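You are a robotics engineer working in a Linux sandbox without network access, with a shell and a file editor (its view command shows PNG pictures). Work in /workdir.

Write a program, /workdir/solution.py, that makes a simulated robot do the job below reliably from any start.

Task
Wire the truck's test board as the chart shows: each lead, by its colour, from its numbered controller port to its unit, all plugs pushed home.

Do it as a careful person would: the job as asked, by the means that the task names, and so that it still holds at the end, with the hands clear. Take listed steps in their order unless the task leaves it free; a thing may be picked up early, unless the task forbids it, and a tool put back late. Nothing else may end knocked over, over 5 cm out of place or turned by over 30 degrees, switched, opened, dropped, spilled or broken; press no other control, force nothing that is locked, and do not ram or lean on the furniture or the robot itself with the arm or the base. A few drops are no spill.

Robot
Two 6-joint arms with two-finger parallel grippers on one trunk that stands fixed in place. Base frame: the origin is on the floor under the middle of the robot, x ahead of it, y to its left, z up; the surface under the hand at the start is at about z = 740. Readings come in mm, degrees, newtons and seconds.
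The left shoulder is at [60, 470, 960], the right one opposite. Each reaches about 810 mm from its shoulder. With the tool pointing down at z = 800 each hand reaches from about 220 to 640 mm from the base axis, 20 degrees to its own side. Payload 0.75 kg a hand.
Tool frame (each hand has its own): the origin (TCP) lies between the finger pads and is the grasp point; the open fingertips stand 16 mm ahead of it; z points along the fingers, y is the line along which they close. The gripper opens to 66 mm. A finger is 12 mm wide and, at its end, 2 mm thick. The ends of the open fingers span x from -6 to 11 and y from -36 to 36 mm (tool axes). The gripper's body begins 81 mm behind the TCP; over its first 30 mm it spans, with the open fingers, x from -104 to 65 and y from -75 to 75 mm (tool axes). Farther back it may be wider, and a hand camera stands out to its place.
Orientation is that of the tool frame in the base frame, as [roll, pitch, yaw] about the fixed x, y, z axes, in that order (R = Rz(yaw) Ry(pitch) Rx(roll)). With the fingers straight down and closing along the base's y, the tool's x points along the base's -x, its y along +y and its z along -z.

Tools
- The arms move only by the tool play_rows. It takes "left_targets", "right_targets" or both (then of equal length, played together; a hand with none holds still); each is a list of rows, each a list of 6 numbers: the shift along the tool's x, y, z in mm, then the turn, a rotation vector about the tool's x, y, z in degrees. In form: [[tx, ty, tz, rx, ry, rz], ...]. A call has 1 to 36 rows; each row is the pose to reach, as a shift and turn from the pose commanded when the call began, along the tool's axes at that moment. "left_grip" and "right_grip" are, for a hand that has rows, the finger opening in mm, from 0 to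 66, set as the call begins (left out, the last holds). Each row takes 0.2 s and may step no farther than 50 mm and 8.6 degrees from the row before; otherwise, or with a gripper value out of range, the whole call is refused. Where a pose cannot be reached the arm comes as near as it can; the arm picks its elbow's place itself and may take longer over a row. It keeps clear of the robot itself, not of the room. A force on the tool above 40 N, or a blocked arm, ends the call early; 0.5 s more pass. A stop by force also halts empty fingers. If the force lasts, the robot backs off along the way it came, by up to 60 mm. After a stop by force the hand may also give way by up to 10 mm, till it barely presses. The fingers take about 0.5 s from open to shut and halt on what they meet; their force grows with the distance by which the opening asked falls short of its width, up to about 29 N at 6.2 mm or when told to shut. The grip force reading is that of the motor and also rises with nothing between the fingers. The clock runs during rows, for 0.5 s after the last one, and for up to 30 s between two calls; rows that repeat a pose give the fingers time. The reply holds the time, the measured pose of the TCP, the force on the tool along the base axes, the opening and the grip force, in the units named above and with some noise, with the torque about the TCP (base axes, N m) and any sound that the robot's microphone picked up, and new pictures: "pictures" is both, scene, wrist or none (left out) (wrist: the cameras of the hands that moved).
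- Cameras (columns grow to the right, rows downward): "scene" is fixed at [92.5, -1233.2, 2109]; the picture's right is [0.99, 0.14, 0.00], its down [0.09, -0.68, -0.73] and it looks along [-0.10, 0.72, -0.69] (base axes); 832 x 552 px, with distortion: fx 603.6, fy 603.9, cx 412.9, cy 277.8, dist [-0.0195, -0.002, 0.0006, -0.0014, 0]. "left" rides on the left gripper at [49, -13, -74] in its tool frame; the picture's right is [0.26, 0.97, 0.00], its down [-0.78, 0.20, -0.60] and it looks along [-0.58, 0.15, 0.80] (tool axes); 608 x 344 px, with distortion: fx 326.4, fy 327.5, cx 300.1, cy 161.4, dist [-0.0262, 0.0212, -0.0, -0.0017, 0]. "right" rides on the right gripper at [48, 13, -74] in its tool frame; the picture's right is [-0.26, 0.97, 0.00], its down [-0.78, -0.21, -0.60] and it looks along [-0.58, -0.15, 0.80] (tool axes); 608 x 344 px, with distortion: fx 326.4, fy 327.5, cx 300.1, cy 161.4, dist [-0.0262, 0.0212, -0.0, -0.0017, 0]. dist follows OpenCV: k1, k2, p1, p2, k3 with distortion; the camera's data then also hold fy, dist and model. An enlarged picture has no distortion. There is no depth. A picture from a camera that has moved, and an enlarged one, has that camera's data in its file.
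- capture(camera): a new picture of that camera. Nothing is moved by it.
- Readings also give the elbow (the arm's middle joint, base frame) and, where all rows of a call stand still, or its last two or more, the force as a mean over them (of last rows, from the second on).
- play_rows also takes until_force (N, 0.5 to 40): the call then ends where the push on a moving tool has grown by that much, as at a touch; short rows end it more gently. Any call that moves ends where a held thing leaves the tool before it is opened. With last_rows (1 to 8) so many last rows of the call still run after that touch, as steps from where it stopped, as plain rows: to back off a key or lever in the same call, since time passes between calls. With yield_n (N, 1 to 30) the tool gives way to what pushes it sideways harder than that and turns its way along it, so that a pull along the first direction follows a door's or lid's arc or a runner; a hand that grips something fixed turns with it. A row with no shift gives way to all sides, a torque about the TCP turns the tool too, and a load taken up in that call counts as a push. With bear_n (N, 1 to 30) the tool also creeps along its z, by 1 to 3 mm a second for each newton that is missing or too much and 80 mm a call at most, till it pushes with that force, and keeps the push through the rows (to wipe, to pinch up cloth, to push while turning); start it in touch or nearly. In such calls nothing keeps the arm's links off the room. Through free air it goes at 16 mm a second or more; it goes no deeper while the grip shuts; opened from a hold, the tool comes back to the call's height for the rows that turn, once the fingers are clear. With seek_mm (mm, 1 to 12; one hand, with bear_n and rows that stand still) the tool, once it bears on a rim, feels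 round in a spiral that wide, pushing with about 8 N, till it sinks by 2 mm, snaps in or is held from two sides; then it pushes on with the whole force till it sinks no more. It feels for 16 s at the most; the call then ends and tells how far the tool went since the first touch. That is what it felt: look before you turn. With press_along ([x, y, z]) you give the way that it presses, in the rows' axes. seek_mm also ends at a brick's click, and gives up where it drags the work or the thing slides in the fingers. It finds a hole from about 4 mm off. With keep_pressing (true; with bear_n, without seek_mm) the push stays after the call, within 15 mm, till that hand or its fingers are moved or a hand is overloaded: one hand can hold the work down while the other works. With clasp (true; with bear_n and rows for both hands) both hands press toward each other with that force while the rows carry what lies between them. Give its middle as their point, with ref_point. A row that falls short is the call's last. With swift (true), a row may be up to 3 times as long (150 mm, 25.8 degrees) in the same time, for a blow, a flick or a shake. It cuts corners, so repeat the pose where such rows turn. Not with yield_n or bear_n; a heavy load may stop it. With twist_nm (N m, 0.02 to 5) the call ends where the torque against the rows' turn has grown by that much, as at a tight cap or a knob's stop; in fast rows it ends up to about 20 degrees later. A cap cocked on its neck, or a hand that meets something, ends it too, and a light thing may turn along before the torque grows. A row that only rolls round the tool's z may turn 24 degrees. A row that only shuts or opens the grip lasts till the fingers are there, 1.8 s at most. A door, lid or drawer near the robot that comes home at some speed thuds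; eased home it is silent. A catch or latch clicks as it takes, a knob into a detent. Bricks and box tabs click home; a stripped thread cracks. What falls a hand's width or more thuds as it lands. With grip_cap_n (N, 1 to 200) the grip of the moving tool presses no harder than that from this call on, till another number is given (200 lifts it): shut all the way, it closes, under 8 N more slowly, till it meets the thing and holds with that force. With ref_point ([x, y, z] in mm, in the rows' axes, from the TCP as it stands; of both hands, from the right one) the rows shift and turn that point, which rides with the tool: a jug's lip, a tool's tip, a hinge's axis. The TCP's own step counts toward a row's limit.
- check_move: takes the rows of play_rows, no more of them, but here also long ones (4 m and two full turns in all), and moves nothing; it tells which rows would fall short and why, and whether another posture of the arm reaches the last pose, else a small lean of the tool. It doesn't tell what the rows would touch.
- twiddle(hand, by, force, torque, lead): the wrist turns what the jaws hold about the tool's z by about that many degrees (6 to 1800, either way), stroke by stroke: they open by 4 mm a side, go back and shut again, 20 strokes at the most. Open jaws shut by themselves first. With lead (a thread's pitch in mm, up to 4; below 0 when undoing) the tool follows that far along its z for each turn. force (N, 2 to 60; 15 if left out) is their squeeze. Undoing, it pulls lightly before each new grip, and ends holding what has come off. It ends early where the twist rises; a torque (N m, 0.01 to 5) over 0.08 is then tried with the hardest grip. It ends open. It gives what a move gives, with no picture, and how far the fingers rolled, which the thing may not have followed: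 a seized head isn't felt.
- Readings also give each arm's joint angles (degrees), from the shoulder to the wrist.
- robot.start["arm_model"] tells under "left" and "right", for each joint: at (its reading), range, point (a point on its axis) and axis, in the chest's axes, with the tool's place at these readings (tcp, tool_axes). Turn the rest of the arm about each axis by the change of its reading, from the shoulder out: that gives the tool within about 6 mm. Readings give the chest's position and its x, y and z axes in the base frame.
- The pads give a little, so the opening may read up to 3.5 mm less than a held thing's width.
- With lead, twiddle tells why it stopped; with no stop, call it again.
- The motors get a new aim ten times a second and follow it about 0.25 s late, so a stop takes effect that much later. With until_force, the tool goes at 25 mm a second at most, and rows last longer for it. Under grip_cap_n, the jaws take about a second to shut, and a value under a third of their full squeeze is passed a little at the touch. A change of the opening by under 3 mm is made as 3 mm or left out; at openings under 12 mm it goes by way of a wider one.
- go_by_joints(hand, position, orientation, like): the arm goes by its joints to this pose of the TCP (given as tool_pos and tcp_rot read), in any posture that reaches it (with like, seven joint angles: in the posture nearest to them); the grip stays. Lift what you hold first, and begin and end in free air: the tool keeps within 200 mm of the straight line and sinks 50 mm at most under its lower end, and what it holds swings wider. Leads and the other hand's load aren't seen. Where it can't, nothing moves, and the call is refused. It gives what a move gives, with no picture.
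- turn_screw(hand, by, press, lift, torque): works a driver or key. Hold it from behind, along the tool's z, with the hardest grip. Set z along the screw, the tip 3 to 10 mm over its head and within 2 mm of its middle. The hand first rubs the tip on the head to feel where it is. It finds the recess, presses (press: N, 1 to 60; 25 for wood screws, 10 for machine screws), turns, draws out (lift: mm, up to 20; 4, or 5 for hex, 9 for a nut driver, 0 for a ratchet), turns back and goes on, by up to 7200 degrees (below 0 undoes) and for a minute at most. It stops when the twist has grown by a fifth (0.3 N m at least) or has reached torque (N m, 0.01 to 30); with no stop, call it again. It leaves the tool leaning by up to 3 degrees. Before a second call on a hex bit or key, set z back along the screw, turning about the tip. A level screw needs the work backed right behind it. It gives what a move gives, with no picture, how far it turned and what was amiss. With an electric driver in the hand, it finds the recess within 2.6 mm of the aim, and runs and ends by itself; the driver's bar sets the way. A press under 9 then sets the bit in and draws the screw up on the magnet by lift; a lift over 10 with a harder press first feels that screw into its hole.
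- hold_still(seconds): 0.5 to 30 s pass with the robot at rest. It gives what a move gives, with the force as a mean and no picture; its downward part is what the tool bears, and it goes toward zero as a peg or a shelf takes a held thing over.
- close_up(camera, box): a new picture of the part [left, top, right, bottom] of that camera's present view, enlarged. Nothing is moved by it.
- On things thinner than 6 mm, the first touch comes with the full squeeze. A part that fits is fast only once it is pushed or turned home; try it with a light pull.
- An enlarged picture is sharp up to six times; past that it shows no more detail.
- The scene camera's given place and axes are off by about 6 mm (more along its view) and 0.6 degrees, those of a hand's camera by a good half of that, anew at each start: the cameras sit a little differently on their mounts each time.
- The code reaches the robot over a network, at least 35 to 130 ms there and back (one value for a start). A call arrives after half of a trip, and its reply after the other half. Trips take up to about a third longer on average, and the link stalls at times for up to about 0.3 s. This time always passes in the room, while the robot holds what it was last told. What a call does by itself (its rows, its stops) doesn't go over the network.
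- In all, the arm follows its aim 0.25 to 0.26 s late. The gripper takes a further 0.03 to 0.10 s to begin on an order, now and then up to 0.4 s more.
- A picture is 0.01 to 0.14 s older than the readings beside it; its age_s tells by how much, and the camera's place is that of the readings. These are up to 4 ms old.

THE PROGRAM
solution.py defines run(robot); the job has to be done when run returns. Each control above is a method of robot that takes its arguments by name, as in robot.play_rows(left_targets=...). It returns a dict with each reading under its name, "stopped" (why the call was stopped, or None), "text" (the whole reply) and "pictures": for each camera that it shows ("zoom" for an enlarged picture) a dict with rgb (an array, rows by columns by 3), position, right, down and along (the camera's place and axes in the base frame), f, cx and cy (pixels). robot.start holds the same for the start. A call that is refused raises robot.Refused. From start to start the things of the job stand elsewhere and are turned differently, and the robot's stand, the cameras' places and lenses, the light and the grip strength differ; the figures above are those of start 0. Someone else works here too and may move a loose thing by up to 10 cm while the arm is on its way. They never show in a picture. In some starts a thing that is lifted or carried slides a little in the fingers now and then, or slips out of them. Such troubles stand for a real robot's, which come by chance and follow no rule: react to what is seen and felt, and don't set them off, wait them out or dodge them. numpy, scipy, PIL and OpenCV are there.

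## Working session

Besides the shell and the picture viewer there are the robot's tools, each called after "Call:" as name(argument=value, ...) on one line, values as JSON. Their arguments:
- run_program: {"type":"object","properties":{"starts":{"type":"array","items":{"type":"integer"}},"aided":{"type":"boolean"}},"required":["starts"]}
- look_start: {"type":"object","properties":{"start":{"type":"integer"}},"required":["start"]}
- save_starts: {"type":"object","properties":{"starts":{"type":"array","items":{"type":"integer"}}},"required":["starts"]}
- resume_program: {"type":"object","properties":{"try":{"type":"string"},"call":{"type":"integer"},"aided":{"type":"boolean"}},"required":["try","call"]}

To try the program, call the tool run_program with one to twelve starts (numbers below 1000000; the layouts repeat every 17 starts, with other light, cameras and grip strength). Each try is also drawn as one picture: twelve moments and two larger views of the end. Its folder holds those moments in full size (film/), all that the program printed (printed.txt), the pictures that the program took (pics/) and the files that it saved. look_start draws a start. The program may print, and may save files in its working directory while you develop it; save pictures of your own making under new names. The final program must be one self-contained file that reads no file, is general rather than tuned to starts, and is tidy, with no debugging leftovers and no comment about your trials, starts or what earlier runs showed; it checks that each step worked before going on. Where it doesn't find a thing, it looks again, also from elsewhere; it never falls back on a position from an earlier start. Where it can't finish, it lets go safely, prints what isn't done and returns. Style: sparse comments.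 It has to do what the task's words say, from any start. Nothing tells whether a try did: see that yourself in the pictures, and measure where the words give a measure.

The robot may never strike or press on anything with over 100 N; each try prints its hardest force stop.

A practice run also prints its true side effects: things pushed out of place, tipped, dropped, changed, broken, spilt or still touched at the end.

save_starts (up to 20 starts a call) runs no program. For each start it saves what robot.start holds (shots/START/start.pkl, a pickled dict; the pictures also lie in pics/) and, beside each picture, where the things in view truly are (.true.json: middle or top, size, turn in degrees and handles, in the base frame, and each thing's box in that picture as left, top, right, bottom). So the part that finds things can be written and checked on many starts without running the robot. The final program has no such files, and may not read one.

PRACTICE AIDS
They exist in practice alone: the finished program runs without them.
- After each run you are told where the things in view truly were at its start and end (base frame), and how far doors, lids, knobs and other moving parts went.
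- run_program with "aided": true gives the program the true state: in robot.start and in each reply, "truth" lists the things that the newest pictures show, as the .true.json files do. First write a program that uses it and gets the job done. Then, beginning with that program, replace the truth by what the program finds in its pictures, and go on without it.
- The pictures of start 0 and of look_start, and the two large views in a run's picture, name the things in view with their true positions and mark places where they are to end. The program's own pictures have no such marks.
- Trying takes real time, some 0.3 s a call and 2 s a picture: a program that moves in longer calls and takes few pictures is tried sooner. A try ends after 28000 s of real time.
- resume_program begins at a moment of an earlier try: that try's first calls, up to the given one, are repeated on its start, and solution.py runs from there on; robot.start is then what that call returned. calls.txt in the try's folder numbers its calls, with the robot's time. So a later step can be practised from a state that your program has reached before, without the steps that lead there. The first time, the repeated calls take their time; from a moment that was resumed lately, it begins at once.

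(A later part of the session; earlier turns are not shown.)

```bash
cd /workdir && cat p4.py p5.py dev.py dev2.py lg.sh mk.py
```

```text
# ---------------------------------------------------------------- finding things in a picture

Plug = namedtuple('Plug', 'colour pose score')


def fit_fingers(view, arm):
    """The shift and turn of the camera on its mount, from the outline of the fingertips."""
    tips = [Solid(finger(side, arm.gap, FINGER[:2, 0]), 'dark') for side in (1, -1)]
    blockers, view.blockers = view.blockers, []
    fits = [view.fit(tips, lambda x: view.pose @ inv(arm.given_mount @ nudge(x + (0, 0, z, 0, 0, 0))),
                     (3, 3, 6, .4, .4, .4), 1.5, (12, 7, 4, 3), search=24) for z in (-7, 0, 7)]
    view.blockers = blockers
    best = max(fits, key=lambda fit: fit.count)
    return best._replace(x=difference(arm.given_mount, inv(best.pose) @ view.pose))


def fit_board(view, guess, spread, free, search=21):
    return view.fit(BOARD, view.about_camera(guess), np.array([3, 3, 4, .6, .6, .6]) * spread, 3,
                    (12, 7, 5, 3, 3), search=search, rings=[SOCKETS[socket] for socket in free])


def board_guesses(view, level):
    """Poses of the board that would explain two or more coloured patches as its units."""
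    patches = []
    for colour in UNITS:
        patches.append([None])
        for centre, stats in view.blobs(opened(view.masks[colour], view.f / 50), 150)[:5]:
            spot = view.on_level(centre, level + 26)
            if spot is not None and 700 < stats[4] * (view.depth(spot) / view.f) ** 2 < 6000:
                patches[-1].append((centre, spot))
    guesses = []
    for choice in itertools.product(*patches):
        pairs = [((-36, y, 26), *patch) for y, patch in zip(UNITS.values(), choice) if patch]
        if len(pairs) < 2:
            continue
        model, pixels, spots = map(np.array, zip(*pairs))
        yaw = wrap(heading(spots[0] - spots[-1]) - 90)
        if abs(yaw) > 45 or abs(norm(spots[0] - spots[-1]) / norm(model[0] - model[-1]) - 1) > .3:
            continue
        rough = flat(*(spots.mean(0) - turn((0, 0, yaw)) @ model.mean(0)), yaw)

        def where(x):
            return view.about_camera(rough @ flat(x[0], x[1], 0, x[2]))(x[3:])

        def misses(x):
            return (view.pixel(place(where(x), model)) - pixels).ravel() / 3

        x, _ = estimate(misses, (200, 200, 30, 8, 8, 8, 3, 3, 3), outlier=100)
        guesses.append((np.sum(misses(x) ** 2) + np.sum((x[6:] / 3) ** 2) - 10 * len(pairs), where(x)))
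    return [pose for _, pose in sorted(guesses, key=lambda guess: guess[0])[:4]]


def find_board(view, level, guess=None, free=SOCKETS):
    def good(fit):
        return fit.support > .5 and fit.count > 50

    if guess is not None:
        fit = fit_board(view, guess, 2, free)
        if good(fit):
            return fit
    fits = [fit_board(view, pose, 4, free) for pose in board_guesses(view, level)]
    return max(filter(good, fits), key=lambda fit: fit.count, default=None)


def plug_score(view, colour, pose):
    """How well a plug and the start of its cable at this pose match the colour in a picture."""
    middle = view.pixel(pose[:3, 3])
    scale = view.f / view.depth(pose[:3, 3])
    low = np.maximum(middle - 45 * scale, 0).astype(int)
    mask = view.masks[colour][low[1]:int(middle[1] + 45 * scale), low[0]:int(middle[0] + 45 * scale)]

    def share(*shapes, without=0):
        canvas = np.zeros(mask.shape, np.uint8)
        for points in shapes:
            corners = (view.pixel(place(pose, points)) - low) * 8
            cv2.fillConvexPoly(canvas, cv2.convexHull(corners.astype(np.int32)), 1, shift=3)
        canvas &= np.uint8(1) - without
        return canvas, (mask & (canvas > 0)).sum() / max(canvas.sum(), 1)

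    body, filled = share(BODY, BOOT)
    _, spilt = share(block((-22, -12, -6), (24, 12, 6)), without=body)
    _, cable = share(block((-32, -7, -4), (-21, 7, 2)), without=body)
    return filled - 2 * spilt + min(cable, .15) - .15


def find_plugs(view, level, hidden, colours=LEAD_COLOURS):
    """The plugs that lie on a level surface, leaving out the pixels of some shapes."""
    free = view.paint(hidden + view.blockers) == 0
    plugs = []
    for colour in colours:
        width = cv2.distanceTransform((view.masks[colour] & free).astype(np.uint8), cv2.DIST_L2, 5)
        rows, columns = np.nonzero((width == cv2.dilate(width, np.ones((11, 11)))) & (width > 2.5))
        taken = []
        for row, column in sorted(zip(rows, columns), key=lambda at: -width[at])[:60]:
            spot = view.on_level(np.array([column, row]), level + 6)
            if spot is None or any(norm(spot - other) < 12 for other in taken):
                continue
            scale = view.f / view.depth(spot)
            if not 4.2 < width[row, column] / scale < 11.5:
                continue
            taken.append(spot)
            rough = max((flat(*spot, yaw) @ frame((along, 0, 0))
                         for yaw in range(0, 360, 15) for along in (-3, 2, 7)),
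                        key=lambda pose: plug_score(view, colour, pose))
            fit = view.fit(plug_shape(colour), lambda x: rough @ flat(*x), (5, 5, 1, 12), 1.5,
                           (max(3, 4 * scale), max(3, 2 * scale), 2))
            score = plug_score(view, colour, fit.pose)
            if score > .5 and view.inside(view.pixel(place(fit.pose, BODY)), 2).all():
                plugs.append(Plug(colour, fit.pose, score))
    return plugs


def cable_points(view, colour, level, hidden):
    """Places on a level surface that show a lead's colour in a thin line."""
    mask = view.masks[colour] & (view.paint(hidden + view.blockers) == 0)
    mask &= ~opened(mask, 18 * view.f / (view.eye[2] - level))
    pixels = np.argwhere(mask[::2, ::2])[:, ::-1] * 2
    spots = [view.on_level(pixel, level + 2) for pixel in pixels]
    return np.reshape([spot for spot in spots if spot is not None], (-1, 3))


def find_crossings(view, hidden):
    """Pairs of colours (upper, lower) where one lead cuts the picture of another in two."""
    free = view.paint(hidden + view.blockers) == 0
    pieces = {}
    for colour in LEAD_COLOURS:
        _, labels, stats, _ = cv2.connectedComponentsWithStats(opened(view.masks[colour] & free, 3).astype(np.uint8))
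        pieces[colour] = labels * (stats[:, 4] > 150)[labels]
    crossings = []
    for upper, lower in itertools.permutations(LEAD_COLOURS, 2):
        for label in np.unique(pieces[upper])[1:]:
            near = cv2.dilate((pieces[upper] == label).astype(np.uint8), np.ones((11, 11))) > 0
            if np.count_nonzero(np.unique(pieces[lower][near])) > 1:
                crossings.append((upper, lower))
    return crossings


def read_chart(view, board):
    """{lead colour: (port, unit colour)} from the chart's rows, or None where it isn't plain."""
    across, up = np.meshgrid(np.arange(350., -350, -1), np.arange(380., -80, -1))
    pixels = view.pixel(place(board, np.dstack([170 + .4 * up, across, up])))
    seen = view.inside(pixels) & (view.sample(view.paint(view.blockers), pixels) == 0)
    masks = {colour: (view.sample(view.masks[colour], pixels) > .5) & seen for colour in HUES}
    solid = {colour: opened(~opened(~masks[colour], 27), 19) for colour in UNITS}
    choices = [[(colour, centre, stats) for centre, stats in view.blobs(solid[colour], 700)[:3]]
               for colour in UNITS]
    for tiles in itertools.product(*choices):
        tiles = sorted(tiles, key=lambda tile: tile[1][1])
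        steps = np.diff([centre for _, centre, _ in tiles], axis=0)
        if np.abs(steps - steps.mean(0)).max() > 18 or not 25 < steps[:, 1].mean() < 80:
            continue
        wiring = {}
        for port, (unit, (_, row), stats) in enumerate(tiles, 1):
            half = steps[:, 1].mean() * .42
            band = np.s_[int(row - half):int(row + half), max(0, stats[0] - 45):max(0, stats[0] - 5)]
            lengths = {colour: masks[colour][band].any(0).sum() for colour in LEAD_COLOURS}
            lead = max(lengths, key=lengths.get)
            if lengths[lead] > 25 and sum(lengths.values()) < 1.4 * lengths[lead]:
                wiring[lead] = (port, unit)
        if len(wiring) == len(LEAD_COLOURS):
            return wiring
    return None


# ---------------------------------------------------------------- the bench: what stands where

Sighting = namedtuple('Sighting', 'arm read camera whiten')


def whitening(covariance, floor):
    return np.linalg.cholesky(inv(covariance + np.diag(np.square(floor)))).T


def box_distance(points, boxes):
    """Distance of each point from the nearest of some boxes, given as pairs of corners."""
    low, high = np.transpose(boxes, (1, 0, 2))
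    beyond = np.maximum(low - points[:, None], points[:, None] - high)
    return (norm(np.maximum(beyond, 0), axis=2) + np.minimum(beyond.max(2), 0)).min(1)


class Bench:
    """Keeps the places of the board and the plugs, and moves the hands about to look at them."""

    def __init__(self, robot):
        self.link = Link(robot)
        self.arms = [Arm(self.link, 'left'), Arm(self.link, 'right')]
        self.board, self.level = None, 740.
        self.seated = {}  # socket: Plug, its pose in the board frame
        self.loose, self.cables, self.crossings = [], {}, []

    def other(self, arm):
        return self.arms[arm is self.arms[0]]

    def boxes(self):
        """What stands on and behind the board, in its frame."""
        shapes = [solid.points for solid in BOARD]
        shapes += [place(plug.pose, np.vstack([BODY, BOOT])) for plug in self.seated.values()]
        return [(points.min(0), points.max(0)) for points in shapes] + [PLATE, BACK_ROW, CHART_ROOM]

    def arm_room(self, arm, spheres):
        """Distance of an arm's spheres from the other arm and from the trunk."""
        other = self.other(arm)
        theirs = other.spheres(other.q, other.gap)
        apart = norm(spheres[:, None, :3] - theirs[:, :3], axis=2) - spheres[:, 3:] - theirs[:, 3]
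        return min(apart.min(), (norm(spheres[:, :2], axis=1) - spheres[:, 3]).min() - 110)

    def board_room(self, spheres):
        local = place(inv(self.board), spheres[:, :3])
        return (box_distance(local, self.boxes()) - spheres[:, 3]).min()

    def air_room(self, arm, q):
        """How far an arm keeps out of the space that the leads, the chart and the other arm need."""
        spheres = arm.spheres(q, arm.gap)
        room = min((spheres[:, 2] - spheres[:, 3]).min() - self.level - 130,
                   self.arm_room(arm, spheres) - 35)
        if self.board is not None:
            arches = ((-120, -260, 0), (60, 260, 170 if self.seated else 90))
            local = place(inv(self.board), spheres[:, :3])
            room = min(room, (box_distance(local, [arches, CHART_ROOM]) - spheres[:, 3]).min())
        return room

    def travel(self, arm, q, grip=None):
        """Takes an empty hand through free air. True if it arrived."""
        least = min(0, self.air_room(arm, arm.q), self.air_room(arm, q)) - 5
        for rise in (None, 0, 60, 120):
            path = np.linspace(arm.q, q, 17) if rise is None else arm.swing(arm.q, q, rise)
            if all(self.air_room(arm, step) > least and arm.strain(step) < np.inf for step in path[1:]):
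                return arm.follow(path, grip, pace=28)
        return False

    def park(self, arm):
        q = arm.inverse(frame((320, 450 * arm.side, self.level + 290), pointing(0, 10)))
        if np.abs(q - arm.q).max() > 5:
            if not self.travel(arm, q, 66):
                arm.move(shifted(arm.pose, (-30, 60 * arm.side, 40)))
                self.travel(arm, q, 66)
            arm.anchor()

    def face(self, arm, target, azimuth, tilt, distance, cost=lambda q: 0):
        """Turns the camera to a target, from as near the wished direction as the arm can."""
        options = []
        for a, t, d in itertools.product((0, -1, 1, -2, 2), (0, -1, 1, 2, 3), (0, -1, 1, 2, 3)):
            q = arm.aimed(target, azimuth + 15 * a, tilt + 10 * t, distance + 50 * d)
            if arm.strain(q) < np.inf:
                options.append(((abs(a) + abs(t) + abs(d)) / 2 + arm.strain(q) + cost(q), q))
        options.sort(key=lambda option: option[0])
        clear = (q for _, q in options if self.air_room(arm, q) > 0)
        return any(self.travel(arm, q, 66) for q in itertools.islice(clear, 8))

    def on_board(self, *point):
        return place(self.board, point)

    def free_sockets(self):
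        return [socket for socket in SOCKETS if socket not in self.seated]

    def calibrate(self):
        """Finds the board, and from its pictures the joints' offsets and the cameras' mounts."""
        self.board, sightings, fingers = None, [], {}

        def sight(arm):
            view = arm.view()
            fit = fit_fingers(view, arm)
            if fit.count > (fingers[arm].count if arm in fingers else 50):
                fingers[arm] = fit
            known = any(sighting.arm is arm for sighting in sightings)
            fit = find_board(view, self.level, self.board if known else None, self.free_sockets())
            if fit:
                sightings.append(Sighting(arm, arm.q - arm.offsets, inv(fit.pose) @ view.pose,
                                          whitening(4 * fit.covariance, [.6] * 3 + [.12] * 3)))
                self.adjust(sightings, fingers)
            return fit

        for arm in self.arms:
            self.park(self.other(arm))
            s = arm.side
            for x, y in ((520, 0), (520, 200 * s), (380, 0), (520, -200 * s), (640, 100 * s)):
                if self.face(arm, (x, y, self.level), -60 * s, 10, 470) and sight(arm):
                    break
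            if self.board is None:
                continue
            for y, azimuth, tilt, distance in ((40, -70, 10, 330), (110, -90, -25, 330), (60, -10, 30, 280),
                                               (150, 0, 0, 280), (110, 90, -25, 330)):
                if self.face(arm, self.on_board(-30, y * s, 30), azimuth * s, tilt, distance):
                    sight(arm)
        if any(sum(sighting.arm is arm for sighting in sightings) < 3 for arm in self.arms):
            return False
        return len(fingers) == 2 and self.adjust(sightings, fingers) < 3

    def adjust(self, sightings, fingers):
        """Fits both arms and the board to all sightings. Gives the worst sighting's misfit."""
        first = sightings[0]
        seen = first.arm.forward(first.read) @ first.arm.given_mount @ inv(first.camera)
        rough = flat(seen[0, 3], seen[1, 3], 740, heading(seen[:, 0]))

        def residuals(x):
            board, own = rough @ flat(*x[24:]), dict(zip(self.arms, x[:24].reshape(2, 12)))
            misses = [whiten @ difference(board @ camera, arm.forward(read + own[arm][:6])
                                          @ arm.given_mount @ nudge(own[arm][6:]))
                      for arm, read, camera, whiten in sightings]
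            return np.concatenate(misses + [whitening(4 * fit.covariance, [.1] * 3 + [.02] * 3)
                                            @ (own[arm][6:] - fit.x) for arm, fit in fingers.items()])

        sigma = [1.5, 1.5, 1.5, 3, 3, 4, 3, 3, 6, .4, .4, .4] * 2 + [100, 100, 2, 20]
        x, _ = estimate(residuals, sigma, rounds=3, outlier=1e4)
        x, _ = estimate(residuals, sigma, x, rounds=3, outlier=3)
        for arm, own in zip(self.arms, x[:24].reshape(2, 12)):
            arm.offsets, arm.mount = own[:6], arm.given_mount @ nudge(own[6:])
        self.board = rough @ flat(*x[24:])
        self.level = self.board[2, 3]
        return np.sqrt(np.mean(residuals(x).reshape(-1, 6) ** 2, axis=1)).max()

    def read_chart(self):
        """The wiring on which two pictures of the chart agree."""
        readings = []
        for y, distance in ((0, 480), (-90, 420), (90, 420), (0, 560), (-180, 480), (180, 480)):
            for arm in reversed(self.arms):
                self.park(self.other(arm))
                if self.face(arm, self.on_board(230, y, 150), -15 * arm.side, 35, distance):
                    wiring = read_chart(arm.view(), self.board)
                    if wiring and wiring in readings:
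                        return wiring
                    readings.append(wiring)
        return None

    def track_board(self, view):
        """Finds the board in a picture and takes over its place if it has moved."""
        fit = find_board(view, self.level, self.board, self.free_sockets())
        if fit and fit.count > 90:
            near = place(inv(self.board), view.on_level(view.centre, self.level + 30))
            near = np.clip(near, (-50, -220, 30), (0, 220, 30))
            if norm((place(fit.pose, near) - place(self.board, near))[:2]) > 6:
                self.board = flat(fit.pose[0, 3], fit.pose[1, 3], self.level, heading(fit.pose[:, 0]))
        return fit

    def hidden(self):
        return [place(self.board, block(*box)) for box in self.boxes()]

    def survey(self, wanted, side=1):
        """Looks for loose plugs, first from one side, until the wanted number of each colour is found."""
        found, self.crossings = [], []
        self.cables = {colour: np.zeros((0, 3)) for colour in LEAD_COLOURS}
        piled = sum(count > 0 for count in wanted.values()) > 1
        middle = (self.board[0, 3] + 180) / 2
        looks = [(middle, 40, -90, -15, 380), (middle, 230, 90, -25, 400),
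                 (middle + 130, 280, 90, -25, 380), (middle - 60, 140, -90, -25, 300),
                 (middle + 60, 120, 0, -10, 300), (middle, 450, 90, -20, 380)]
        for pair, arm in itertools.product((looks[:2], looks[2:4], looks[4:]), self.arms[::side]):
            self.park(self.other(arm))
            for look in pair:
                x, y, azimuth, tilt, distance = look
                if not self.face(arm, (x, y * arm.side, self.level), azimuth * arm.side, tilt, distance):
                    continue
                views = [arm.view()]
                self.track_board(views[0])
                if piled and look == looks[0]:
                    views += [arm.view((x, along * arm.side, self.level), 2.5) for along in (150, 50, -50)]
                    self.crossings += [c for view in views[1:] for c in find_crossings(view, self.hidden())]
                for view, colour in itertools.product(views, LEAD_COLOURS):
                    found += find_plugs(view, self.level, self.hidden(), [colour])
                    self.cables[colour] = np.vstack(
                        [self.cables[colour], cable_points(view, colour, self.level, self.hidden())])
                self.loose = self.likeliest(found)
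                if all(sum(plug.colour == colour for plug in self.loose) >= count
                       for colour, count in wanted.items()) and (not piled or arm.side != side):
                    return

    def likeliest(self, found):
        """Of the plugs seen, the best ones that the leads can account for."""
        loose = []
        for plug in sorted(found, key=lambda plug: -plug.score):
            ends = [self.board @ other.pose for other in self.seated.values() if other.colour == plug.colour]
            ends += [other.pose for other in loose if other.colour == plug.colour]
            if len(ends) < 2 and all(20 < norm((end - plug.pose)[:3, 3]) < LEAD_LENGTH for end in ends):
                loose.append(plug)
        return loose


import pickle, time, traceback, os
np.set_printoptions(precision=2, suppress=True, linewidth=170)
LOG = open('log.txt', 'w')
VIEWS = []
def log(*a):
    print(*a, file=LOG, flush=True)
_view = Arm.view
def view_(self, *a, **k):
    v = _view(self, *a, **k)
    v.n = len(VIEWS)
    VIEWS.append(dict(arm=self.name, rgb=v.rgb, f=v.f, centre=v.centre, pose=v.pose, tool=v.tool, blockers=v.blockers, q=self.q, offsets=self.offsets, mount=self.mount, gap=self.gap, truth=self.link.truth, call=self.link.n, board=BENCH[0].board, seated={k:tuple(p) for k,p in BENCH[0].seated.items()}))
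    return v
Arm.view = view_
BENCH = [None]
_fit = View.fit
def fit_(self, solids, where, sigma, step, *a, **k):
    f = _fit(self, solids, where, sigma, step, *a, **k)
    if solids[0].colour != 'dark' or len(solids) > 2: VIEWS[self.n].setdefault('draw', []).append(([tuple(s) for s in solids], VIEWS[self.n]['pose'] @ inv(self.pose) @ f.pose, step, f.support, f.count, f.x))
    return f
View.fit = fit_
STATES = {}
def plain(x):
    if isinstance(x, Arm): return ('ARM', x.name)
    if isinstance(x, tuple) and hasattr(x, '_fields'): return ('NT', type(x).__name__, [plain(y) for y in x])
    if isinstance(x, (list, tuple)): return type(x)(plain(y) for y in x)
    if isinstance(x, dict): return {k: plain(y) for k, y in x.items()}
    return x
def unplain(x, job):
    if isinstance(x, tuple) and x and isinstance(x[0], str) and x[0] == 'ARM': return job.arms[x[1] == 'right']
    if isinstance(x, tuple) and x and isinstance(x[0], str) and x[0] == 'NT': return globals()[x[1]](*[unplain(y, job) for y in x[2]])
    if isinstance(x, (list, tuple)): return type(x)(unplain(y, job) for y in x)
    if isinstance(x, dict): return {k: unplain(y, job) for k, y in x.items()}
    return x
def snapshot():
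    b = BENCH[0]
    return (plain({k: v for k, v in b.__dict__.items() if k not in ('link', 'arms')}), [dict(offsets=a.offsets, mount=a.mount, lag=a.lag.copy(), command=a.command) for a in b.arms])
def restore(robot, folder, n):
    job = Job(robot)
    top, arms = pickle.load(open('/workdir/runs/' + folder + '/states.pkl', 'rb'))[n]
    job.__dict__.update(unplain(top, job)); job.link.n = n
    for a, d in zip(job.arms, arms): a.__dict__.update(d)
    return job
_call = Link.call
Link.n = 0; Link.truth = None
def call_(self, tool, **k):
    STATES[self.n] = snapshot()
    self.n += 1
    try: r = _call(self, tool, **k)
    except self.robot.Refused as e:
        log('REFUSED', self.n, tool, e); raise
    if r.get('truth'): self.truth = r['truth']
    if r.get('stopped'): log('STOPPED', self.n, r['stopped'])
    for l in r.get('text', '').split('\n'):
        if 'heard' in l: log('  call', self.n, l)
    return r
Link.call = call_
def spy(owner, name, show):
    f = owner[name] if isinstance(owner, dict) else getattr(owner, name)
    def g(*a, **k):
        r = f(*a, **k)
        s = show(r, *a, **k)
        if s is not None: log(f'[{BENCH[0].link.n} v{len(VIEWS)-1}]', name, *s)
        return r
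    if isinstance(owner, dict): owner[name] = g
    else: setattr(owner, name, g)
def fs(f): return ('none',) if f is None else (f.x, round(f.support, 2), f.count)
def ps(p): return f'{p.colour}({p.pose[0,3]:.0f},{p.pose[1,3]:.0f},{p.pose[2,3]:.0f} {heading(p.pose[:,0]):.0f} s{p.score:.2f})'
G = globals()
spy(G, 'fit_fingers', lambda r, *a: fs(r))
spy(G, 'find_board', lambda r, *a, **k: fs(r))
spy(G, 'find_plugs', lambda r, *a, **k: [ps(p) for p in r] or None)
spy(G, 'read_chart', lambda r, *a, **k: [r])
spy(Bench, 'adjust', lambda r, s, *a: [round(r, 2), s.board[:3, 3], round(heading(s.board[:, 0]), 1)])
spy(Bench, 'calibrate', lambda r, s: [r] + [x for a in s.arms for x in (a.offsets, difference(a.given_mount, a.mount))])
spy(Bench, 'face', lambda r, s, arm, *a, **k: None if r else ['FAILED', arm.name, *a])
spy(Bench, 'survey', lambda r, s, *w: [ps(p) for p in s.loose] + [s.crossings])
_init = Bench.__init__
def init_(self, robot):
    BENCH[0] = self; _init(self, robot)
Bench.__init__ = init_
def dump():
    for v in VIEWS: v['rgb'] = cv2.imencode('.png', v['rgb'], [cv2.IMWRITE_PNG_COMPRESSION, 1])[1]
    pickle.dump(VIEWS, open('views.pkl', 'wb')); pickle.dump(STATES, open('states.pkl', 'wb'))
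_adjust = Bench.adjust
def adjust_(self, sightings, fingers):
    pickle.dump(([(s.arm.name, s.read, s.camera, s.whiten) for s in sightings], {a.name: (f.x, f.covariance) for a, f in fingers.items()}), open('sight.pkl', 'wb'))
    return _adjust(self, sightings, fingers)
Bench.adjust = adjust_
def gs(g): return ['none'] if g is None else [g[:3, 3], 'slant', round(heading(g[::2, 0]), 1)]
def true_plug(s, colour, near):
    T = [t for t in (s.link.truth or []) if t['name'] == colour + ' plug']
    if not T: return ''
    t = min(T, key=lambda t: norm(np.array(t['centre']) - near)); return f"true {t['centre']} tilt {t['tilt']}"
def last(s):
    d = VIEWS[-1].get('draw', [])
    return ' '.join(f'{x[3]:.2f}/{x[4]}' for x in d[-5:])
def sspy(name, show):
    spy(Job, name, show); setattr(Job, name, staticmethod(getattr(Job, name)))
spy(Job, 'plan', lambda r, s: [f'{m.cost:.1f} {m.arm.name[0]} {ps(m.plug)} {m.slant} ->{m.socket if m.spot is None else (m.spot[:2, 3].round(), round(heading(m.spot[:, 0])))};' for m in r[:1]] + [len(r)])
spy(Job, 'close_look', lambda r, s, a, p: [r and ps(r), last(s), true_plug(s, p.colour, p.pose[:3, 3])])
spy(Job, 'in_hand', lambda r, s, a, c, e: gs(r) + ['gap', a.gap, last(s)])
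spy(Job, 'take', lambda r, s, a, p, h: [r is not None])
spy(Job, 'carry', lambda r, s, a, p: [r, a.q.round(), a.gap])
spy(Job, 'watch', lambda r, s, a, *k: [r, s.other(a).q.round()])
spy(Job, 'sight_plug', lambda r, s, a, c, g, k, *h, **kw: ['none', last(s)] if r is None else ['d', (a.pose @ r - a.pose @ g)[:3, 3].round(1), round(difference(g, r)[4], 1), 'tip', (place(inv(s.board) @ a.pose @ r, (21, 0, 0)) - SOCKETS[k]).round(1), last(s), true_plug(s, c, a.pose[:3, 3])])
spy(Job, 'seat_gap', lambda r, s, a, p, k, *b: [r and round(r, 1), last(s), true_plug(s, p.colour, place(s.board, SOCKETS[k]))])
spy(Job, 'lay_down', lambda r, *a: [])
spy(Job, 'plug_in', lambda r, *a: [r])
sspy('touch_down', lambda r, a, p: [round(r, 1)])
sspy('enters', lambda r, a, p: [r, (a.pose - p)[:3, 3].round(1)])
FORCE = [0]
sspy('push', lambda r, *a: [r, FORCE[0]])
def pr(r, a, p, f):
    FORCE[0] = f; return [f, 'err', (a.pose - p[-1])[:3, 3], 'F', r.get(a.name + '_mean force'), a.gap]
spy(Arm, 'press', pr)
spy(Arm, 'move', lambda r, a, p, *k, **kw: [r, a.name[0], p[:3, 3].round(), 'err', (a.pose - p)[:3, 3].round(1)])
spy(Arm, 'grip', lambda r, a, g: [g, a.gap, a.reading('grasp_force')])
_run = run
T0 = time.time()
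def run(robot):
    try:
        _run(robot)
    except Exception:
        traceback.print_exc(file=LOG); print('crash')
    finally:
        dump(); LOG.flush()
        print(len(BENCH[0].seated), 'seated', f'{time.time() - T0:.0f}s cpu {time.process_time():.0f}s')
#!/bin/bash
# brief log: lg.sh RUN [extra regex]
d=$(ls -d runs/$1* | head -1)
grep -E "plan|take|enter|push|seat_gap|lay_down|resting|STOP|REFUSED|FAILED|heard|Error|calibrate|carry False|watch False|in_hand none|inspect|press_home${2:+|$2}" $d/log.txt | cut -c1-${W:-150}
import sys
parts=[open(f'/workdir/p{i}.py').read() for i in range(1,7) if __import__('os').path.exists(f'/workdir/p{i}.py')]
src=''.join(parts).rstrip()+'\n'
open('/workdir/sol.py','w').write(src)
if len(sys.argv)>1:
    extra=''.join('\n\n'+open('/workdir/'+f).read() for f in sys.argv[1:] if f!='final')
    open('/workdir/solution.py','w').write(src+extra)
```

```bash
cd /workdir && python mk.py dev.py dev2.py && python -c "import ast;ast.parse(open('solution.py').read())" && nproc
```

```text
2
```

Call:
run_program(starts=[0,2,5,11,14], aided=true)

```text
start 0: the program ran to its end; ended at 1128 s after 582 calls; force stops 0; side effects: none; picture: runs/021_start0/film.png
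truly, at the start (base frame, mm): orange lead middle [363.0, 22.0, 743.0]; orange plug middle [376.0, 194.0, 746.0], turned -84.0 degrees; orange plug middle [351.0, -150.0, 746.0], turned -107.0 degrees; yellow lead middle [277.0, 9.0, 743.0]; yellow plug middle [273.0, 182.0, 746.0], turned -79.0 degrees; yellow plug middle [279.0, -163.0, 746.0], turned -108.0 degrees; red lead middle [428.0, 51.0, 743.0]; red plug middle [444.0, 224.0, 746.0], turned -70.0 degrees; red plug middle [411.0, -120.0, 746.0], turned -125.0 degrees; blue lead middle [378.0, -67.0, 743.0]; blue plug middle [408.0, 103.0, 746.0], turned -67.0 degrees; blue plug middle [338.0, -234.0, 746.0], turned -127.0 degrees; test board middle [572.0, -1.0, 768.0], turned -95.0 degrees; printed battery cover middle [430.0, 360.0, 749.0], turned -85.0 degrees
truly, at the end (base frame, mm): orange lead middle [370.0, 21.0, 743.0]; orange plug middle [379.0, 194.0, 746.0], turned 78.0 degrees; orange plug middle [351.0, -150.0, 746.0], turned -135.0 degrees; yellow lead middle [431.0, 49.0, 748.0]; yellow plug middle [360.0, 163.0, 748.0], turned -50.0 degrees; yellow plug middle [392.0, -84.0, 750.0], turned 118.0 degrees; red lead middle [423.0, 57.0, 745.0]; red plug middle [424.0, 228.0, 746.0], turned -164.0 degrees; red plug middle [415.0, -116.0, 746.0], turned -4.0 degrees; blue lead middle [410.0, -24.0, 748.0]; blue plug middle [416.0, 136.0, 749.0], turned -18.0 degrees; blue plug middle [355.0, -178.0, 746.0], turned 144.0 degrees; spares box right front ear middle [375.0, 437.0, 741.0], turned to -0.0 degrees (shut 90.0, open 0.0); spares box inner wall middle [316.0, 550.0, 741.0], turned to -0.0 degrees (shut 90.0, open 0.0); spares box wall top middle [345.0, 550.0, 741.0], turned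 to -0.0 degrees (shut 90.0, open 0.0); spares box front wall middle [374.0, 550.0, 741.0], turned to -0.0 degrees (shut 90.0, open 0.0)
truly, parts that move: spares box right front ear turns from 90 (shut) to 0 (open) degrees: -0 at the start, -0 to -0 on the way, -0 at the end; spares box right side turns from 90 (shut) to 0 (open) degrees: -0 at the start, -0 to -0 on the way, -0 at the end; spares box right back ear turns from 90 (shut) to 0 (open) degrees: 0 at the start, 0 to 0 on the way, 0 at the end; spares box right lid wing turns from 90 (shut) to 0 (open) degrees: 0 at the start, 0 to 0 on the way, 0 at the end; spares box back wall turns from 90 (shut) to 0 (open) degrees: -0 at the start, -0 to -0 on the way, -0 at the end; spares box inner wall turns from 90 (shut) to 0 (open) degrees: -0 at the start, -0 to -0 on the way, -0 at the end; spares box front wall turns from 90 (shut) to 0 (open) degrees: -0 at the start, -0 to -0 on the way, -0 at the end; spares box left front ear turns from 90 (shut) to 0 (open) degrees: -0 at the start, -0 to -0 on the way, -0 at the end
0 seated 1245s cpu 84s

start 2: the program ran to its end; ended at 1603 s after 731 calls; force stops 0; side effects: none; picture: runs/021_start2/film.png
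truly, at the start (base frame, mm): orange lead middle [356.0, 6.0, 743.0]; orange plug middle [344.0, 178.0, 746.0], turned -77.0 degrees; orange plug middle [370.0, -166.0, 746.0], turned -106.0 degrees; yellow lead middle [277.0, -58.0, 743.0]; yellow plug middle [255.0, 113.0, 746.0], turned -73.0 degrees; yellow plug middle [297.0, -230.0, 746.0], turned -102.0 degrees; red lead middle [374.0, 64.0, 743.0]; red plug middle [370.0, 237.0, 746.0], turned -35.0 degrees; red plug middle [378.0, -109.0, 746.0], turned -131.0 degrees; blue lead middle [339.0, -66.0, 743.0]; blue plug middle [341.0, 107.0, 746.0], turned -71.0 degrees; blue plug middle [334.0, -239.0, 746.0], turned -109.0 degrees; test board middle [494.0, 34.0, 768.0], turned -91.0 degrees; printed battery cover middle [380.0, 360.0, 749.0], turned -85.0 degrees; spares box right front ear middle [325.0, 437.0, 741.0], turned to -0.0 degrees (shut 90.0, open 0.0); spares box right side middle [414.0, 437.0, 741.0], turned to -0.0 degrees (shut 90.0, open 0.0)
truly, at the end (base frame, mm): orange lead middle [388.0, 15.0, 746.0]; orange plug middle [330.0, 169.0, 746.0], turned 108.0 degrees; yellow lead middle [205.0, -175.0, 686.0]; yellow plug middle [172.0, -167.0, 535.0], turned -23.0 degrees; yellow plug middle [294.0, -229.0, 746.0], turned -129.0 degrees; red lead middle [429.0, 37.0, 762.0]; red plug middle [395.0, 150.0, 752.0], turned -86.0 degrees; blue lead middle [403.0, -29.0, 748.0]; blue plug middle [334.0, 82.0, 747.0], turned 18.0 degrees; spares box right front ear middle [325.0, 437.0, 741.0], turned to -0.0 degrees (shut 90.0, open 0.0); printed battery cover middle [380.0, 360.0, 749.0], turned -85.0 degrees; spares box wall top middle [295.0, 550.0, 741.0], turned to -0.0 degrees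 (shut 90.0, open 0.0); spares box front wall middle [324.0, 550.0, 741.0], turned to -0.0 degrees (shut 90.0, open 0.0); spares box inner wall middle [266.0, 550.0, 741.0], turned to -0.0 degrees (shut 90.0, open 0.0); spares box right side middle [414.0, 437.0, 741.0], turned to -0.0 degrees (shut 90.0, open 0.0); trailer wheel middle [465.0, -606.0, 790.0], turned -90.0 degrees
truly, parts that move: spares box right front ear turns from 90 (shut) to 0 (open) degrees: -0 at the start, -0 to -0 on the way, -0 at the end; spares box right side turns from 90 (shut) to 0 (open) degrees: -0 at the start, -0 to -0 on the way, -0 at the end; spares box right back ear turns from 90 (shut) to 0 (open) degrees: 0 at the start, 0 to 0 on the way, 0 at the end; spares box front wall turns from 90 (shut) to 0 (open) degrees: -0 at the start, -0 to -0 on the way, -0 at the end; spares box wall top turns from 90 (shut) to 0 (open) degrees: -0 at the start, -0 to -0 on the way, -0 at the end; spares box inner wall turns from 90 (shut) to 0 (open) degrees: -0 at the start, -0 to -0 on the way, -0 at the end
0 seated 1505s cpu 109s

start 5: the program ran to its end; ended at 1053 s after 557 calls; force stops 0; side effects: none; picture: runs/021_start5/film.png
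truly, at the start (base frame, mm): orange lead middle [325.0, 30.0, 743.0]; orange plug middle [336.0, 203.0, 746.0], turned -80.0 degrees; orange plug middle [311.0, -142.0, 746.0], turned -95.0 degrees; yellow lead middle [314.0, -46.0, 743.0]; yellow plug middle [311.0, 127.0, 746.0], turned -73.0 degrees; yellow plug middle [314.0, -218.0, 746.0], turned -103.0 degrees; red lead middle [397.0, 10.0, 743.0]; red plug middle [383.0, 182.0, 746.0], turned -61.0 degrees; red plug middle [409.0, -162.0, 746.0], turned -114.0 degrees; blue lead middle [387.0, -119.0, 743.0]; blue plug middle [366.0, 52.0, 746.0], turned -63.0 degrees; blue plug middle [407.0, -291.0, 746.0], turned -101.0 degrees; test board middle [558.0, -62.0, 768.0], turned -92.0 degrees; printed battery cover middle [430.0, 310.0, 749.0], turned -85.0 degrees
truly, at the end (base frame, mm): orange lead middle [413.0, 7.0, 749.0]; orange plug middle [375.0, 134.0, 746.0], turned -4.0 degrees; orange plug middle [324.0, -77.0, 749.0], turned -175.0 degrees; yellow lead middle [323.0, -43.0, 743.0]; yellow plug middle [311.0, 130.0, 746.0], turned -82.0 degrees; yellow plug middle [313.0, -215.0, 746.0], turned -110.0 degrees; red lead middle [420.0, 45.0, 743.0]; red plug middle [373.0, 208.0, 746.0], turned -108.0 degrees; red plug middle [428.0, -121.0, 746.0], turned 37.0 degrees; blue lead middle [436.0, -181.0, 747.0]; blue plug middle [387.0, -37.0, 748.0], turned -71.0 degrees; blue plug middle [403.0, -296.0, 748.0], turned -113.0 degrees; spares box inner wall middle [316.0, 500.0, 741.0], turned to -0.0 degrees (shut 90.0, open 0.0); spares box wall top middle [345.0, 500.0, 741.0], turned to -0.0 degrees (shut 90.0, open 0.0); spares box front wall middle [374.0, 500.0, 741.0], turned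 to -0.0 degrees (shut 90.0, open 0.0); spares box right front ear middle [375.0, 387.0, 741.0], turned to -0.0 degrees (shut 90.0, open 0.0)
truly, parts that move: spares box right front ear turns from 90 (shut) to 0 (open) degrees: -0 at the start, -0 to -0 on the way, -0 at the end; spares box right side turns from 90 (shut) to 0 (open) degrees: -0 at the start, -0 to -0 on the way, -0 at the end; spares box right back ear turns from 90 (shut) to 0 (open) degrees: 0 at the start, 0 to 0 on the way, 0 at the end; spares box right lid wing turns from 90 (shut) to 0 (open) degrees: 0 at the start, 0 to 0 on the way, 0 at the end; spares box inner wall turns from 90 (shut) to 0 (open) degrees: -0 at the start, -0 to -0 on the way, -0 at the end; spares box wall top turns from 90 (shut) to 0 (open) degrees: -0 at the start, -0 to -0 on the way, -0 at the end; spares box front wall turns from 90 (shut) to 0 (open) degrees: -0 at the start, -0 to -0 on the way, -0 at the end
0 seated 1161s cpu 81s

start 11: the program ran to its end; ended at 1441 s after 700 calls; force stops 0; side effects: none; picture: runs/021_start11/film.png
truly, at the start (base frame, mm): orange lead middle [341.0, -34.0, 743.0]; orange plug middle [343.0, 138.0, 746.0], turned -81.0 degrees; orange plug middle [338.0, -207.0, 746.0], turned -110.0 degrees; yellow lead middle [306.0, -55.0, 743.0]; yellow plug middle [307.0, 118.0, 746.0], turned -80.0 degrees; yellow plug middle [304.0, -228.0, 746.0], turned -110.0 degrees; red lead middle [436.0, 44.0, 743.0]; red plug middle [408.0, 209.0, 746.0], turned -81.0 degrees; red plug middle [391.0, -112.0, 749.0], turned 16.0 degrees; blue lead middle [386.0, -54.0, 743.0]; blue plug middle [384.0, 117.0, 746.0], turned -65.0 degrees; blue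 plug middle [412.0, -224.0, 746.0], turned -103.0 degrees; printed battery cover middle [430.0, 360.0, 749.0], turned -85.0 degrees; spares box right front ear middle [375.0, 437.0, 741.0], turned to -0.0 degrees (shut 90.0, open 0.0); test board middle [554.0, -8.0, 768.0], turned -94.0 degrees; spares box right side middle [464.0, 437.0, 741.0], turned to -0.0 degrees (shut 90.0, open 0.0)
truly, at the end (base frame, mm): orange lead middle [401.0, 4.0, 748.0]; orange plug middle [323.0, 133.0, 749.0], turned -59.0 degrees; orange plug middle [368.0, -54.0, 747.0], turned 130.0 degrees; yellow lead middle [381.0, 18.0, 744.0]; yellow plug middle [302.0, 155.0, 746.0], turned -76.0 degrees; yellow plug middle [366.0, -119.0, 746.0], turned -95.0 degrees; red lead middle [433.0, 70.0, 743.0]; red plug middle [409.0, 213.0, 747.0], turned -132.0 degrees; red plug middle [388.0, -93.0, 746.0], turned 98.0 degrees; blue lead middle [471.0, -100.0, 764.0]; blue plug middle [410.0, 32.0, 746.0], turned -26.0 degrees; blue plug middle [411.0, -235.0, 750.0], turned -139.0 degrees; spares box right front ear middle [375.0, 437.0, 741.0], turned to -0.0 degrees (shut 90.0, open 0.0); spares box inner wall middle [316.0, 550.0, 741.0], turned to -0.0 degrees (shut 90.0, open 0.0); spares box wall top middle [345.0, 550.0, 741.0], turned to -0.0 degrees (shut 90.0, open 0.0); spares box front wall middle [374.0, 550.0, 741.0], turned to -0.0 degrees (shut 90.0, open 0.0)
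truly, parts that move: spares box right front ear turns from 90 (shut) to 0 (open) degrees: -0 at the start, -0 to -0 on the way, -0 at the end; spares box right side turns from 90 (shut) to 0 (open) degrees: -0 at the start, -0 to -0 on the way, -0 at the end; spares box right back ear turns from 90 (shut) to 0 (open) degrees: 0 at the start, 0 to 0 on the way, 0 at the end; spares box inner wall turns from 90 (shut) to 0 (open) degrees: -0 at the start, -0 to -0 on the way, -0 at the end; spares box front wall turns from 90 (shut) to 0 (open) degrees: -0 at the start, -0 to -0 on the way, -0 at the end; spares box wall top turns from 90 (shut) to 0 (open) degrees: -0 at the start, -0 to -0 on the way, -0 at the end; spares box right lid wing turns from 90 (shut) to 0 (open) degrees: 0 at the start, 0 to 0 on the way, 0 at the end
0 seated 1392s cpu 108s

start 14: the program ran to its end; ended at 1188 s after 598 calls; force stops 0; side effects: none; picture: runs/021_start14/film.png
truly, at the start (base frame, mm): orange lead middle [280.0, 51.0, 743.0]; orange plug middle [246.0, 221.0, 746.0], turned -71.0 degrees; orange plug middle [310.0, -119.0, 746.0], turned -105.0 degrees; yellow lead middle [288.0, -135.0, 743.0]; yellow plug middle [268.0, 37.0, 746.0], turned -71.0 degrees; yellow plug middle [307.0, -307.0, 746.0], turned -102.0 degrees; red lead middle [335.0, -15.0, 743.0]; red plug middle [341.0, 158.0, 746.0], turned -37.0 degrees; red plug middle [326.0, -188.0, 746.0], turned -138.0 degrees; blue lead middle [352.0, -76.0, 743.0]; blue plug middle [333.0, 95.0, 746.0], turned -82.0 degrees; blue plug middle [367.0, -248.0, 746.0], turned -95.0 degrees; test board middle [517.0, -7.0, 768.0], turned -82.0 degrees; printed battery cover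 middle [380.0, 310.0, 749.0], turned -85.0 degrees; leaf spring middle [580.0, -524.0, 767.0], turned -90.0 degrees; spares box right front ear middle [325.0, 387.0, 741.0], turned to -0.0 degrees (shut 90.0, open 0.0)
truly, at the end (base frame, mm): orange lead middle [280.0, 51.0, 743.0]; orange plug middle [246.0, 221.0, 746.0], turned -76.0 degrees; orange plug middle [310.0, -119.0, 746.0], turned -155.0 degrees; yellow lead middle [338.0, -2.0, 744.0]; yellow plug middle [225.0, 63.0, 747.0], turned 15.0 degrees; yellow plug middle [368.0, -139.0, 748.0], turned -2.0 degrees; red lead middle [353.0, -2.0, 743.0]; red plug middle [340.0, 158.0, 746.0], turned -47.0 degrees; red plug middle [307.0, -161.0, 746.0], turned -22.0 degrees; blue lead middle [349.0, -76.0, 744.0]; blue plug middle [331.0, 96.0, 746.0], turned 130.0 degrees; blue plug middle [367.0, -248.0, 746.0], turned 99.0 degrees; spares box front wall middle [325.0, 500.0, 741.0], turned to -0.0 degrees (shut 90.0, open 0.0); spares box wall top middle [295.0, 500.0, 741.0], turned to -0.0 degrees (shut 90.0, open 0.0); spares box right front ear middle [325.0, 387.0, 741.0], turned to -0.0 degrees (shut 90.0, open 0.0); spares box inner wall middle [266.0, 500.0, 741.0], turned to -0.0 degrees (shut 90.0, open 0.0)
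truly, parts that move: spares box right front ear turns from 90 (shut) to 0 (open) degrees: -0 at the start, -0 to -0 on the way, -0 at the end; spares box right side turns from 90 (shut) to 0 (open) degrees: -0 at the start, -0 to -0 on the way, -0 at the end; spares box right back ear turns from 90 (shut) to 0 (open) degrees: 0 at the start, 0 to 0 on the way, 0 at the end; spares box left front ear turns from 90 (shut) to 0 (open) degrees: -0 at the start, -0 to -0 on the way, -0 at the end; spares box inner wall turns from 90 (shut) to 0 (open) degrees: -0 at the start, -0 to -0 on the way, -0 at the end; spares box front wall turns from 90 (shut) to 0 (open) degrees: -0 at the start, -0 to -0 on the way, -0 at the end; spares box wall top turns from 90 (shut) to 0 (open) degrees: -0 at the start, -0 to -0 on the way, -0 at the end
0 seated 1287s cpu 88s
```

```bash
cd /workdir && W=200 ./lg.sh 021_start0 "touch_down|sight_plug|in_hand|plug_in" | head -50
```

```text
[28 v11] calibrate True [-0.74  0.32 -0.4   3.22  1.15 -6.15] [ 1.47 -1.1   1.85  0.14 -0.1  -0.23] [-0.84  0.23 -0.01  0.9   2.29 -2.11] [-0.83  1.34  5.77 -0.11  0.39  0.15]
[52 v23] plan 3.7 l yellow(272,-164,745 -89 s0.94) 34 ->1; 62
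[64 v26] in_hand [ 4.21  0.56 15.92] slant 29.6 gap 10.8 0.96/90 0.95/90 0.97/89
[64 v26] take True
[67 v27] in_hand [ 6.37  0.72 14.81] slant 29.2 gap 10.8 0.97/94 0.29/32 0.94/93
[68 v27] face FAILED right [554.06  50.24 785.07] -92.73508589187924 10 340 <function Job.watch.<locals>.blocked at 0x7f0b4fcab880>
[68 v27] watch False [  5. -25. 121.  -1.  74.   5.]
[69 v28] sight_plug none 1.00/27 0.00/0
[69 v28] face FAILED right [554.06  50.24 785.07] -122.73508589187924 10 340 <function Job.watch.<locals>.blocked at 0x7f0b46367ec0>
[69 v28] watch False [  5. -25. 121.  -1.  74.   5.]
[70 v29] sight_plug none 1.00/27 0.00/0
[70 v29] face FAILED right [554.06  50.24 785.07] -72.73508589187924 10 340 <function Job.watch.<locals>.blocked at 0x7f0b46367f60>
[70 v29] watch False [  5. -25. 121.  -1.  74.   5.]
[71 v30] sight_plug none 1.00/26 0.00/0
[71 v30] plug_in False
[76 v30] lay_down
[95 v40] plan 6.1 l red(439,219,745 85 s0.89) 28 ->4; 56
[107 v43] in_hand [ 5.85  0.17 16.  ] slant 26.4 gap 10.8 0.93/77 0.21/15 0.93/79
[107 v43] take True
[110 v44] in_hand [ 7.93  0.97 14.97] slant 27.4 gap 10.8 0.90/95 0.25/26 0.87/95
[111 v44] face FAILED right [543.27 -57.22 785.07] -104.73508589187924 10 340 <function Job.watch.<locals>.blocked at 0x7f0b4fcab880>
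[111 v44] watch False [  5. -25. 121.  -1.  74.   5.]
[112 v45] sight_plug none 1.00/28 0.00/0
[112 v45] face FAILED right [543.27 -57.22 785.07] -134.73508589187924 10 340 <function Job.watch.<locals>.blocked at 0x7f0b4fcab880>
[112 v45] watch False [  5. -25. 121.  -1.  74.   5.]
[113 v46] sight_plug none 1.00/28 0.00/0
[113 v46] face FAILED right [543.27 -57.22 785.07] -84.73508589187924 10 340 <function Job.watch.<locals>.blocked at 0x7f0b4fcab880>
[113 v46] watch False [  5. -25. 121.  -1.  74.   5.]
[114 v47] sight_plug none 1.00/28 0.00/0
[114 v47] plug_in False
[119 v47] lay_down
[137 v57] plan 6.5 r yellow(270,-163,745 -114 s0.95) 28 ->1; 57
[147 v60] in_hand [ 5.31 -0.38 13.93] slant 26.2 gap 10.8 0.99/91 0.46/44 0.95/90
[147 v60] take True
[150 v61] in_hand [ 5.98  0.06 15.08] slant 26.0 gap 10.8 0.99/83 0.25/27 1.00/84
[151 v61] face FAILED left [554.06  50.24 785.07] 93.26491410812076 10 340 <function Job.watch.<locals>.blocked at 0x7f0b4fcab880>
[151 v61] watch False [  5. -25. 120.  -1.  74.   5.]
[152 v62] sight_plug none 1.00/21 0.00/0
[152 v62] face FAILED left [554.06  50.24 785.07] 123.26491410812076 10 340 <function Job.watch.<locals>.blocked at 0x7f0b4fcab880>
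[152 v62] watch False [  5. -25. 120.  -1.  74.   5.]
[153 v63] sight_plug none 1.00/21 0.00/0
[153 v63] face FAILED left [554.06  50.24 785.07] 73.26491410812076 10 340 <function Job.watch.<locals>.blocked at 0x7f0b4fcab880>
[153 v63] watch False [  5. -25. 120.  -1.  74.   5.]
[154 v64] sight_plug none 1.00/21 0.00/0
[154 v64] plug_in False
[159 v64] lay_down
[177 v74] plan 9.7 l yellow(306,164,745 78 s0.93) 28 ->green; 57
[188 v77] in_hand [ 4.69  0.35 15.1 ] slant 32.5 gap 10.8 0.99/83 0.65/60 0.95/87
[188 v77] take True
[191 v78] in_hand [ 6.65  0.76 14.72] slant 33.6 gap 10.8 0.96/91 0.29/24 0.97/90
```

```bash
cd /workdir && cat t.py; sed -n 1,200p runs/021_start0/log.txt | sed -n '/^\[52/,/^\[76/p' | cut -c1-200; ls runs/021_start0; head -5 runs/021_start0/calls.txt | cut -c1-300
```

```text
import pickle,types,time
exec(open('solution.py').read())
class R: pass
def offline(folder,n,start):
    r=R(); r.start=pickle.load(open(f'shots/{start}/start.pkl','rb')); r.Refused=Exception
    top,arms=pickle.load(open(f'runs/{folder}/states.pkl','rb'))[n]
    job=Job(r); top['tried']=[]; job.__dict__.update(unplain(top,job))
    for a,d in zip(job.arms,arms): d.pop('lag'); a.__dict__.update(d)
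    return job
for f,n,s in (('018_start5',46,5),('018_start5',102,5),('018_start0',46,0),('018_start2',46,2),('018_start2',102,2)):
    job=offline(f,n,s); t=time.time(); M=job.plan()
    print(f,n,round(time.time()-t,1))
    seen=set()
    for m in M:
        key=(ps(m.plug),m.socket)
        if key not in seen and len(seen)<4: seen.add(key); print('   ',f'{m.cost:.1f} {m.arm.name[0]} {ps(m.plug)} {m.slant} ->{m.socket}', None if m.spot is None else (m.spot[:2,3].round(),round(heading(m.spot[:,0]))))
[52 v23] find_board [-0.51 -1.62 -1.33  0.02  0.05  0.06] 0.95 97
[52 v23] find_plugs red(405,-121,745 -96 s0.82)
[52 v23] find_plugs yellow(272,-164,745 -90 s0.83)
[52 v23] find_plugs blue(331,-234,745 -112 s0.86)
[52 v23] survey yellow(272,-164,745 -89 s0.94) blue(402,99,745 76 s0.93) red(405,-121,745 -96 s0.87) orange(345,-151,745 -90 s0.87) orange(371,190,745 87 s0.87) yellow(267,180,745 91 s0.87) blue(331,-
[52 v23] plan 3.7 l yellow(272,-164,745 -89 s0.94) 34 ->1; 62
[56 v23] move True l [ 272. -153.  813.] err [-1.   2.2 -4.1]
[57 v24] find_plugs yellow(272,-166,745 -89 s0.94)
[57 v24] close_look yellow(272,-166,744 -89 s0.94) 0.92/65 0.94/100 true [279.0, -163.0, 746.0] tilt 90
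[58 v24] move True l [ 272. -155.  780.] err [-0.5  2.  -3.8]
[59 v25] find_plugs yellow(272,-166,745 -89 s0.95)
[59 v25] close_look yellow(272,-166,745 -89 s0.94) 0.93/67 0.92/98 true [279.0, -163.0, 746.0] tilt 90
[60 v25] move True l [ 272. -155.  765.] err [-0.8 -1.7 -0.6]
[61 v25] move True l [ 272. -155.  753.] err [1.7 0.3 1.5]
[62 v25] grip 0 10.8 28.8
[63 v25] move True l [ 274. -155.  769.] err [0.6 0.1 1.1]
[64 v26] in_hand [ 4.21  0.56 15.92] slant 29.6 gap 10.8 0.96/90 0.95/90 0.97/89
[64 v26] take True
[65 v26] move True l [ 274. -155.  834.] err [ 0.7  1.1 -1.3]
[66 v26] carry True [  54.   38.  100. -110.   34.  134.] 10.8
[67 v27] in_hand [ 6.37  0.72 14.81] slant 29.2 gap 10.8 0.97/94 0.29/32 0.94/93
[68 v27] move True l [544.  53. 823.] err [ 0.8 -1.   0.5]
[68 v27] face FAILED right [554.06  50.24 785.07] -92.73508589187924 10 340 <function Job.watch.<locals>.blocked at 0x7f0b4fcab880>
[68 v27] watch False [  5. -25. 121.  -1.  74.   5.]
[69 v28] sight_plug none 1.00/27 0.00/0
[69 v28] face FAILED right [554.06  50.24 785.07] -122.73508589187924 10 340 <function Job.watch.<locals>.blocked at 0x7f0b46367ec0>
[69 v28] watch False [  5. -25. 121.  -1.  74.   5.]
[70 v29] sight_plug none 1.00/27 0.00/0
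[70 v29] face FAILED right [554.06  50.24 785.07] -72.73508589187924 10 340 <function Job.watch.<locals>.blocked at 0x7f0b46367f60>
[70 v29] watch False [  5. -25. 121.  -1.  74.   5.]
[71 v30] sight_plug none 1.00/26 0.00/0
[71 v30] plug_in False
[72 v30] move True l [545.  51. 834.] err [ 1.3  0.7 -2.2]
[73 v30] carry True [ 68.  53.  59.  20.  38. 146.] 10.8
[74 v30] move True l [ 272. -153.  755.] err [0.6 0.8 0.7]
[75 v30] grip 26 25.9 0.0
[76 v30] move True l [ 273. -153.  929.] err [1.  1.5 1.3]
calls.txt
film
film.png
log.txt
pics
printed.txt
sight.pkl
solution.py
states.pkl
views.pkl
1 3.8 s play_rows
2 4.6 s go_by_joints
3 8.3 s play_rows
4 8.4 s capture
5 12.1 s play_rows
```

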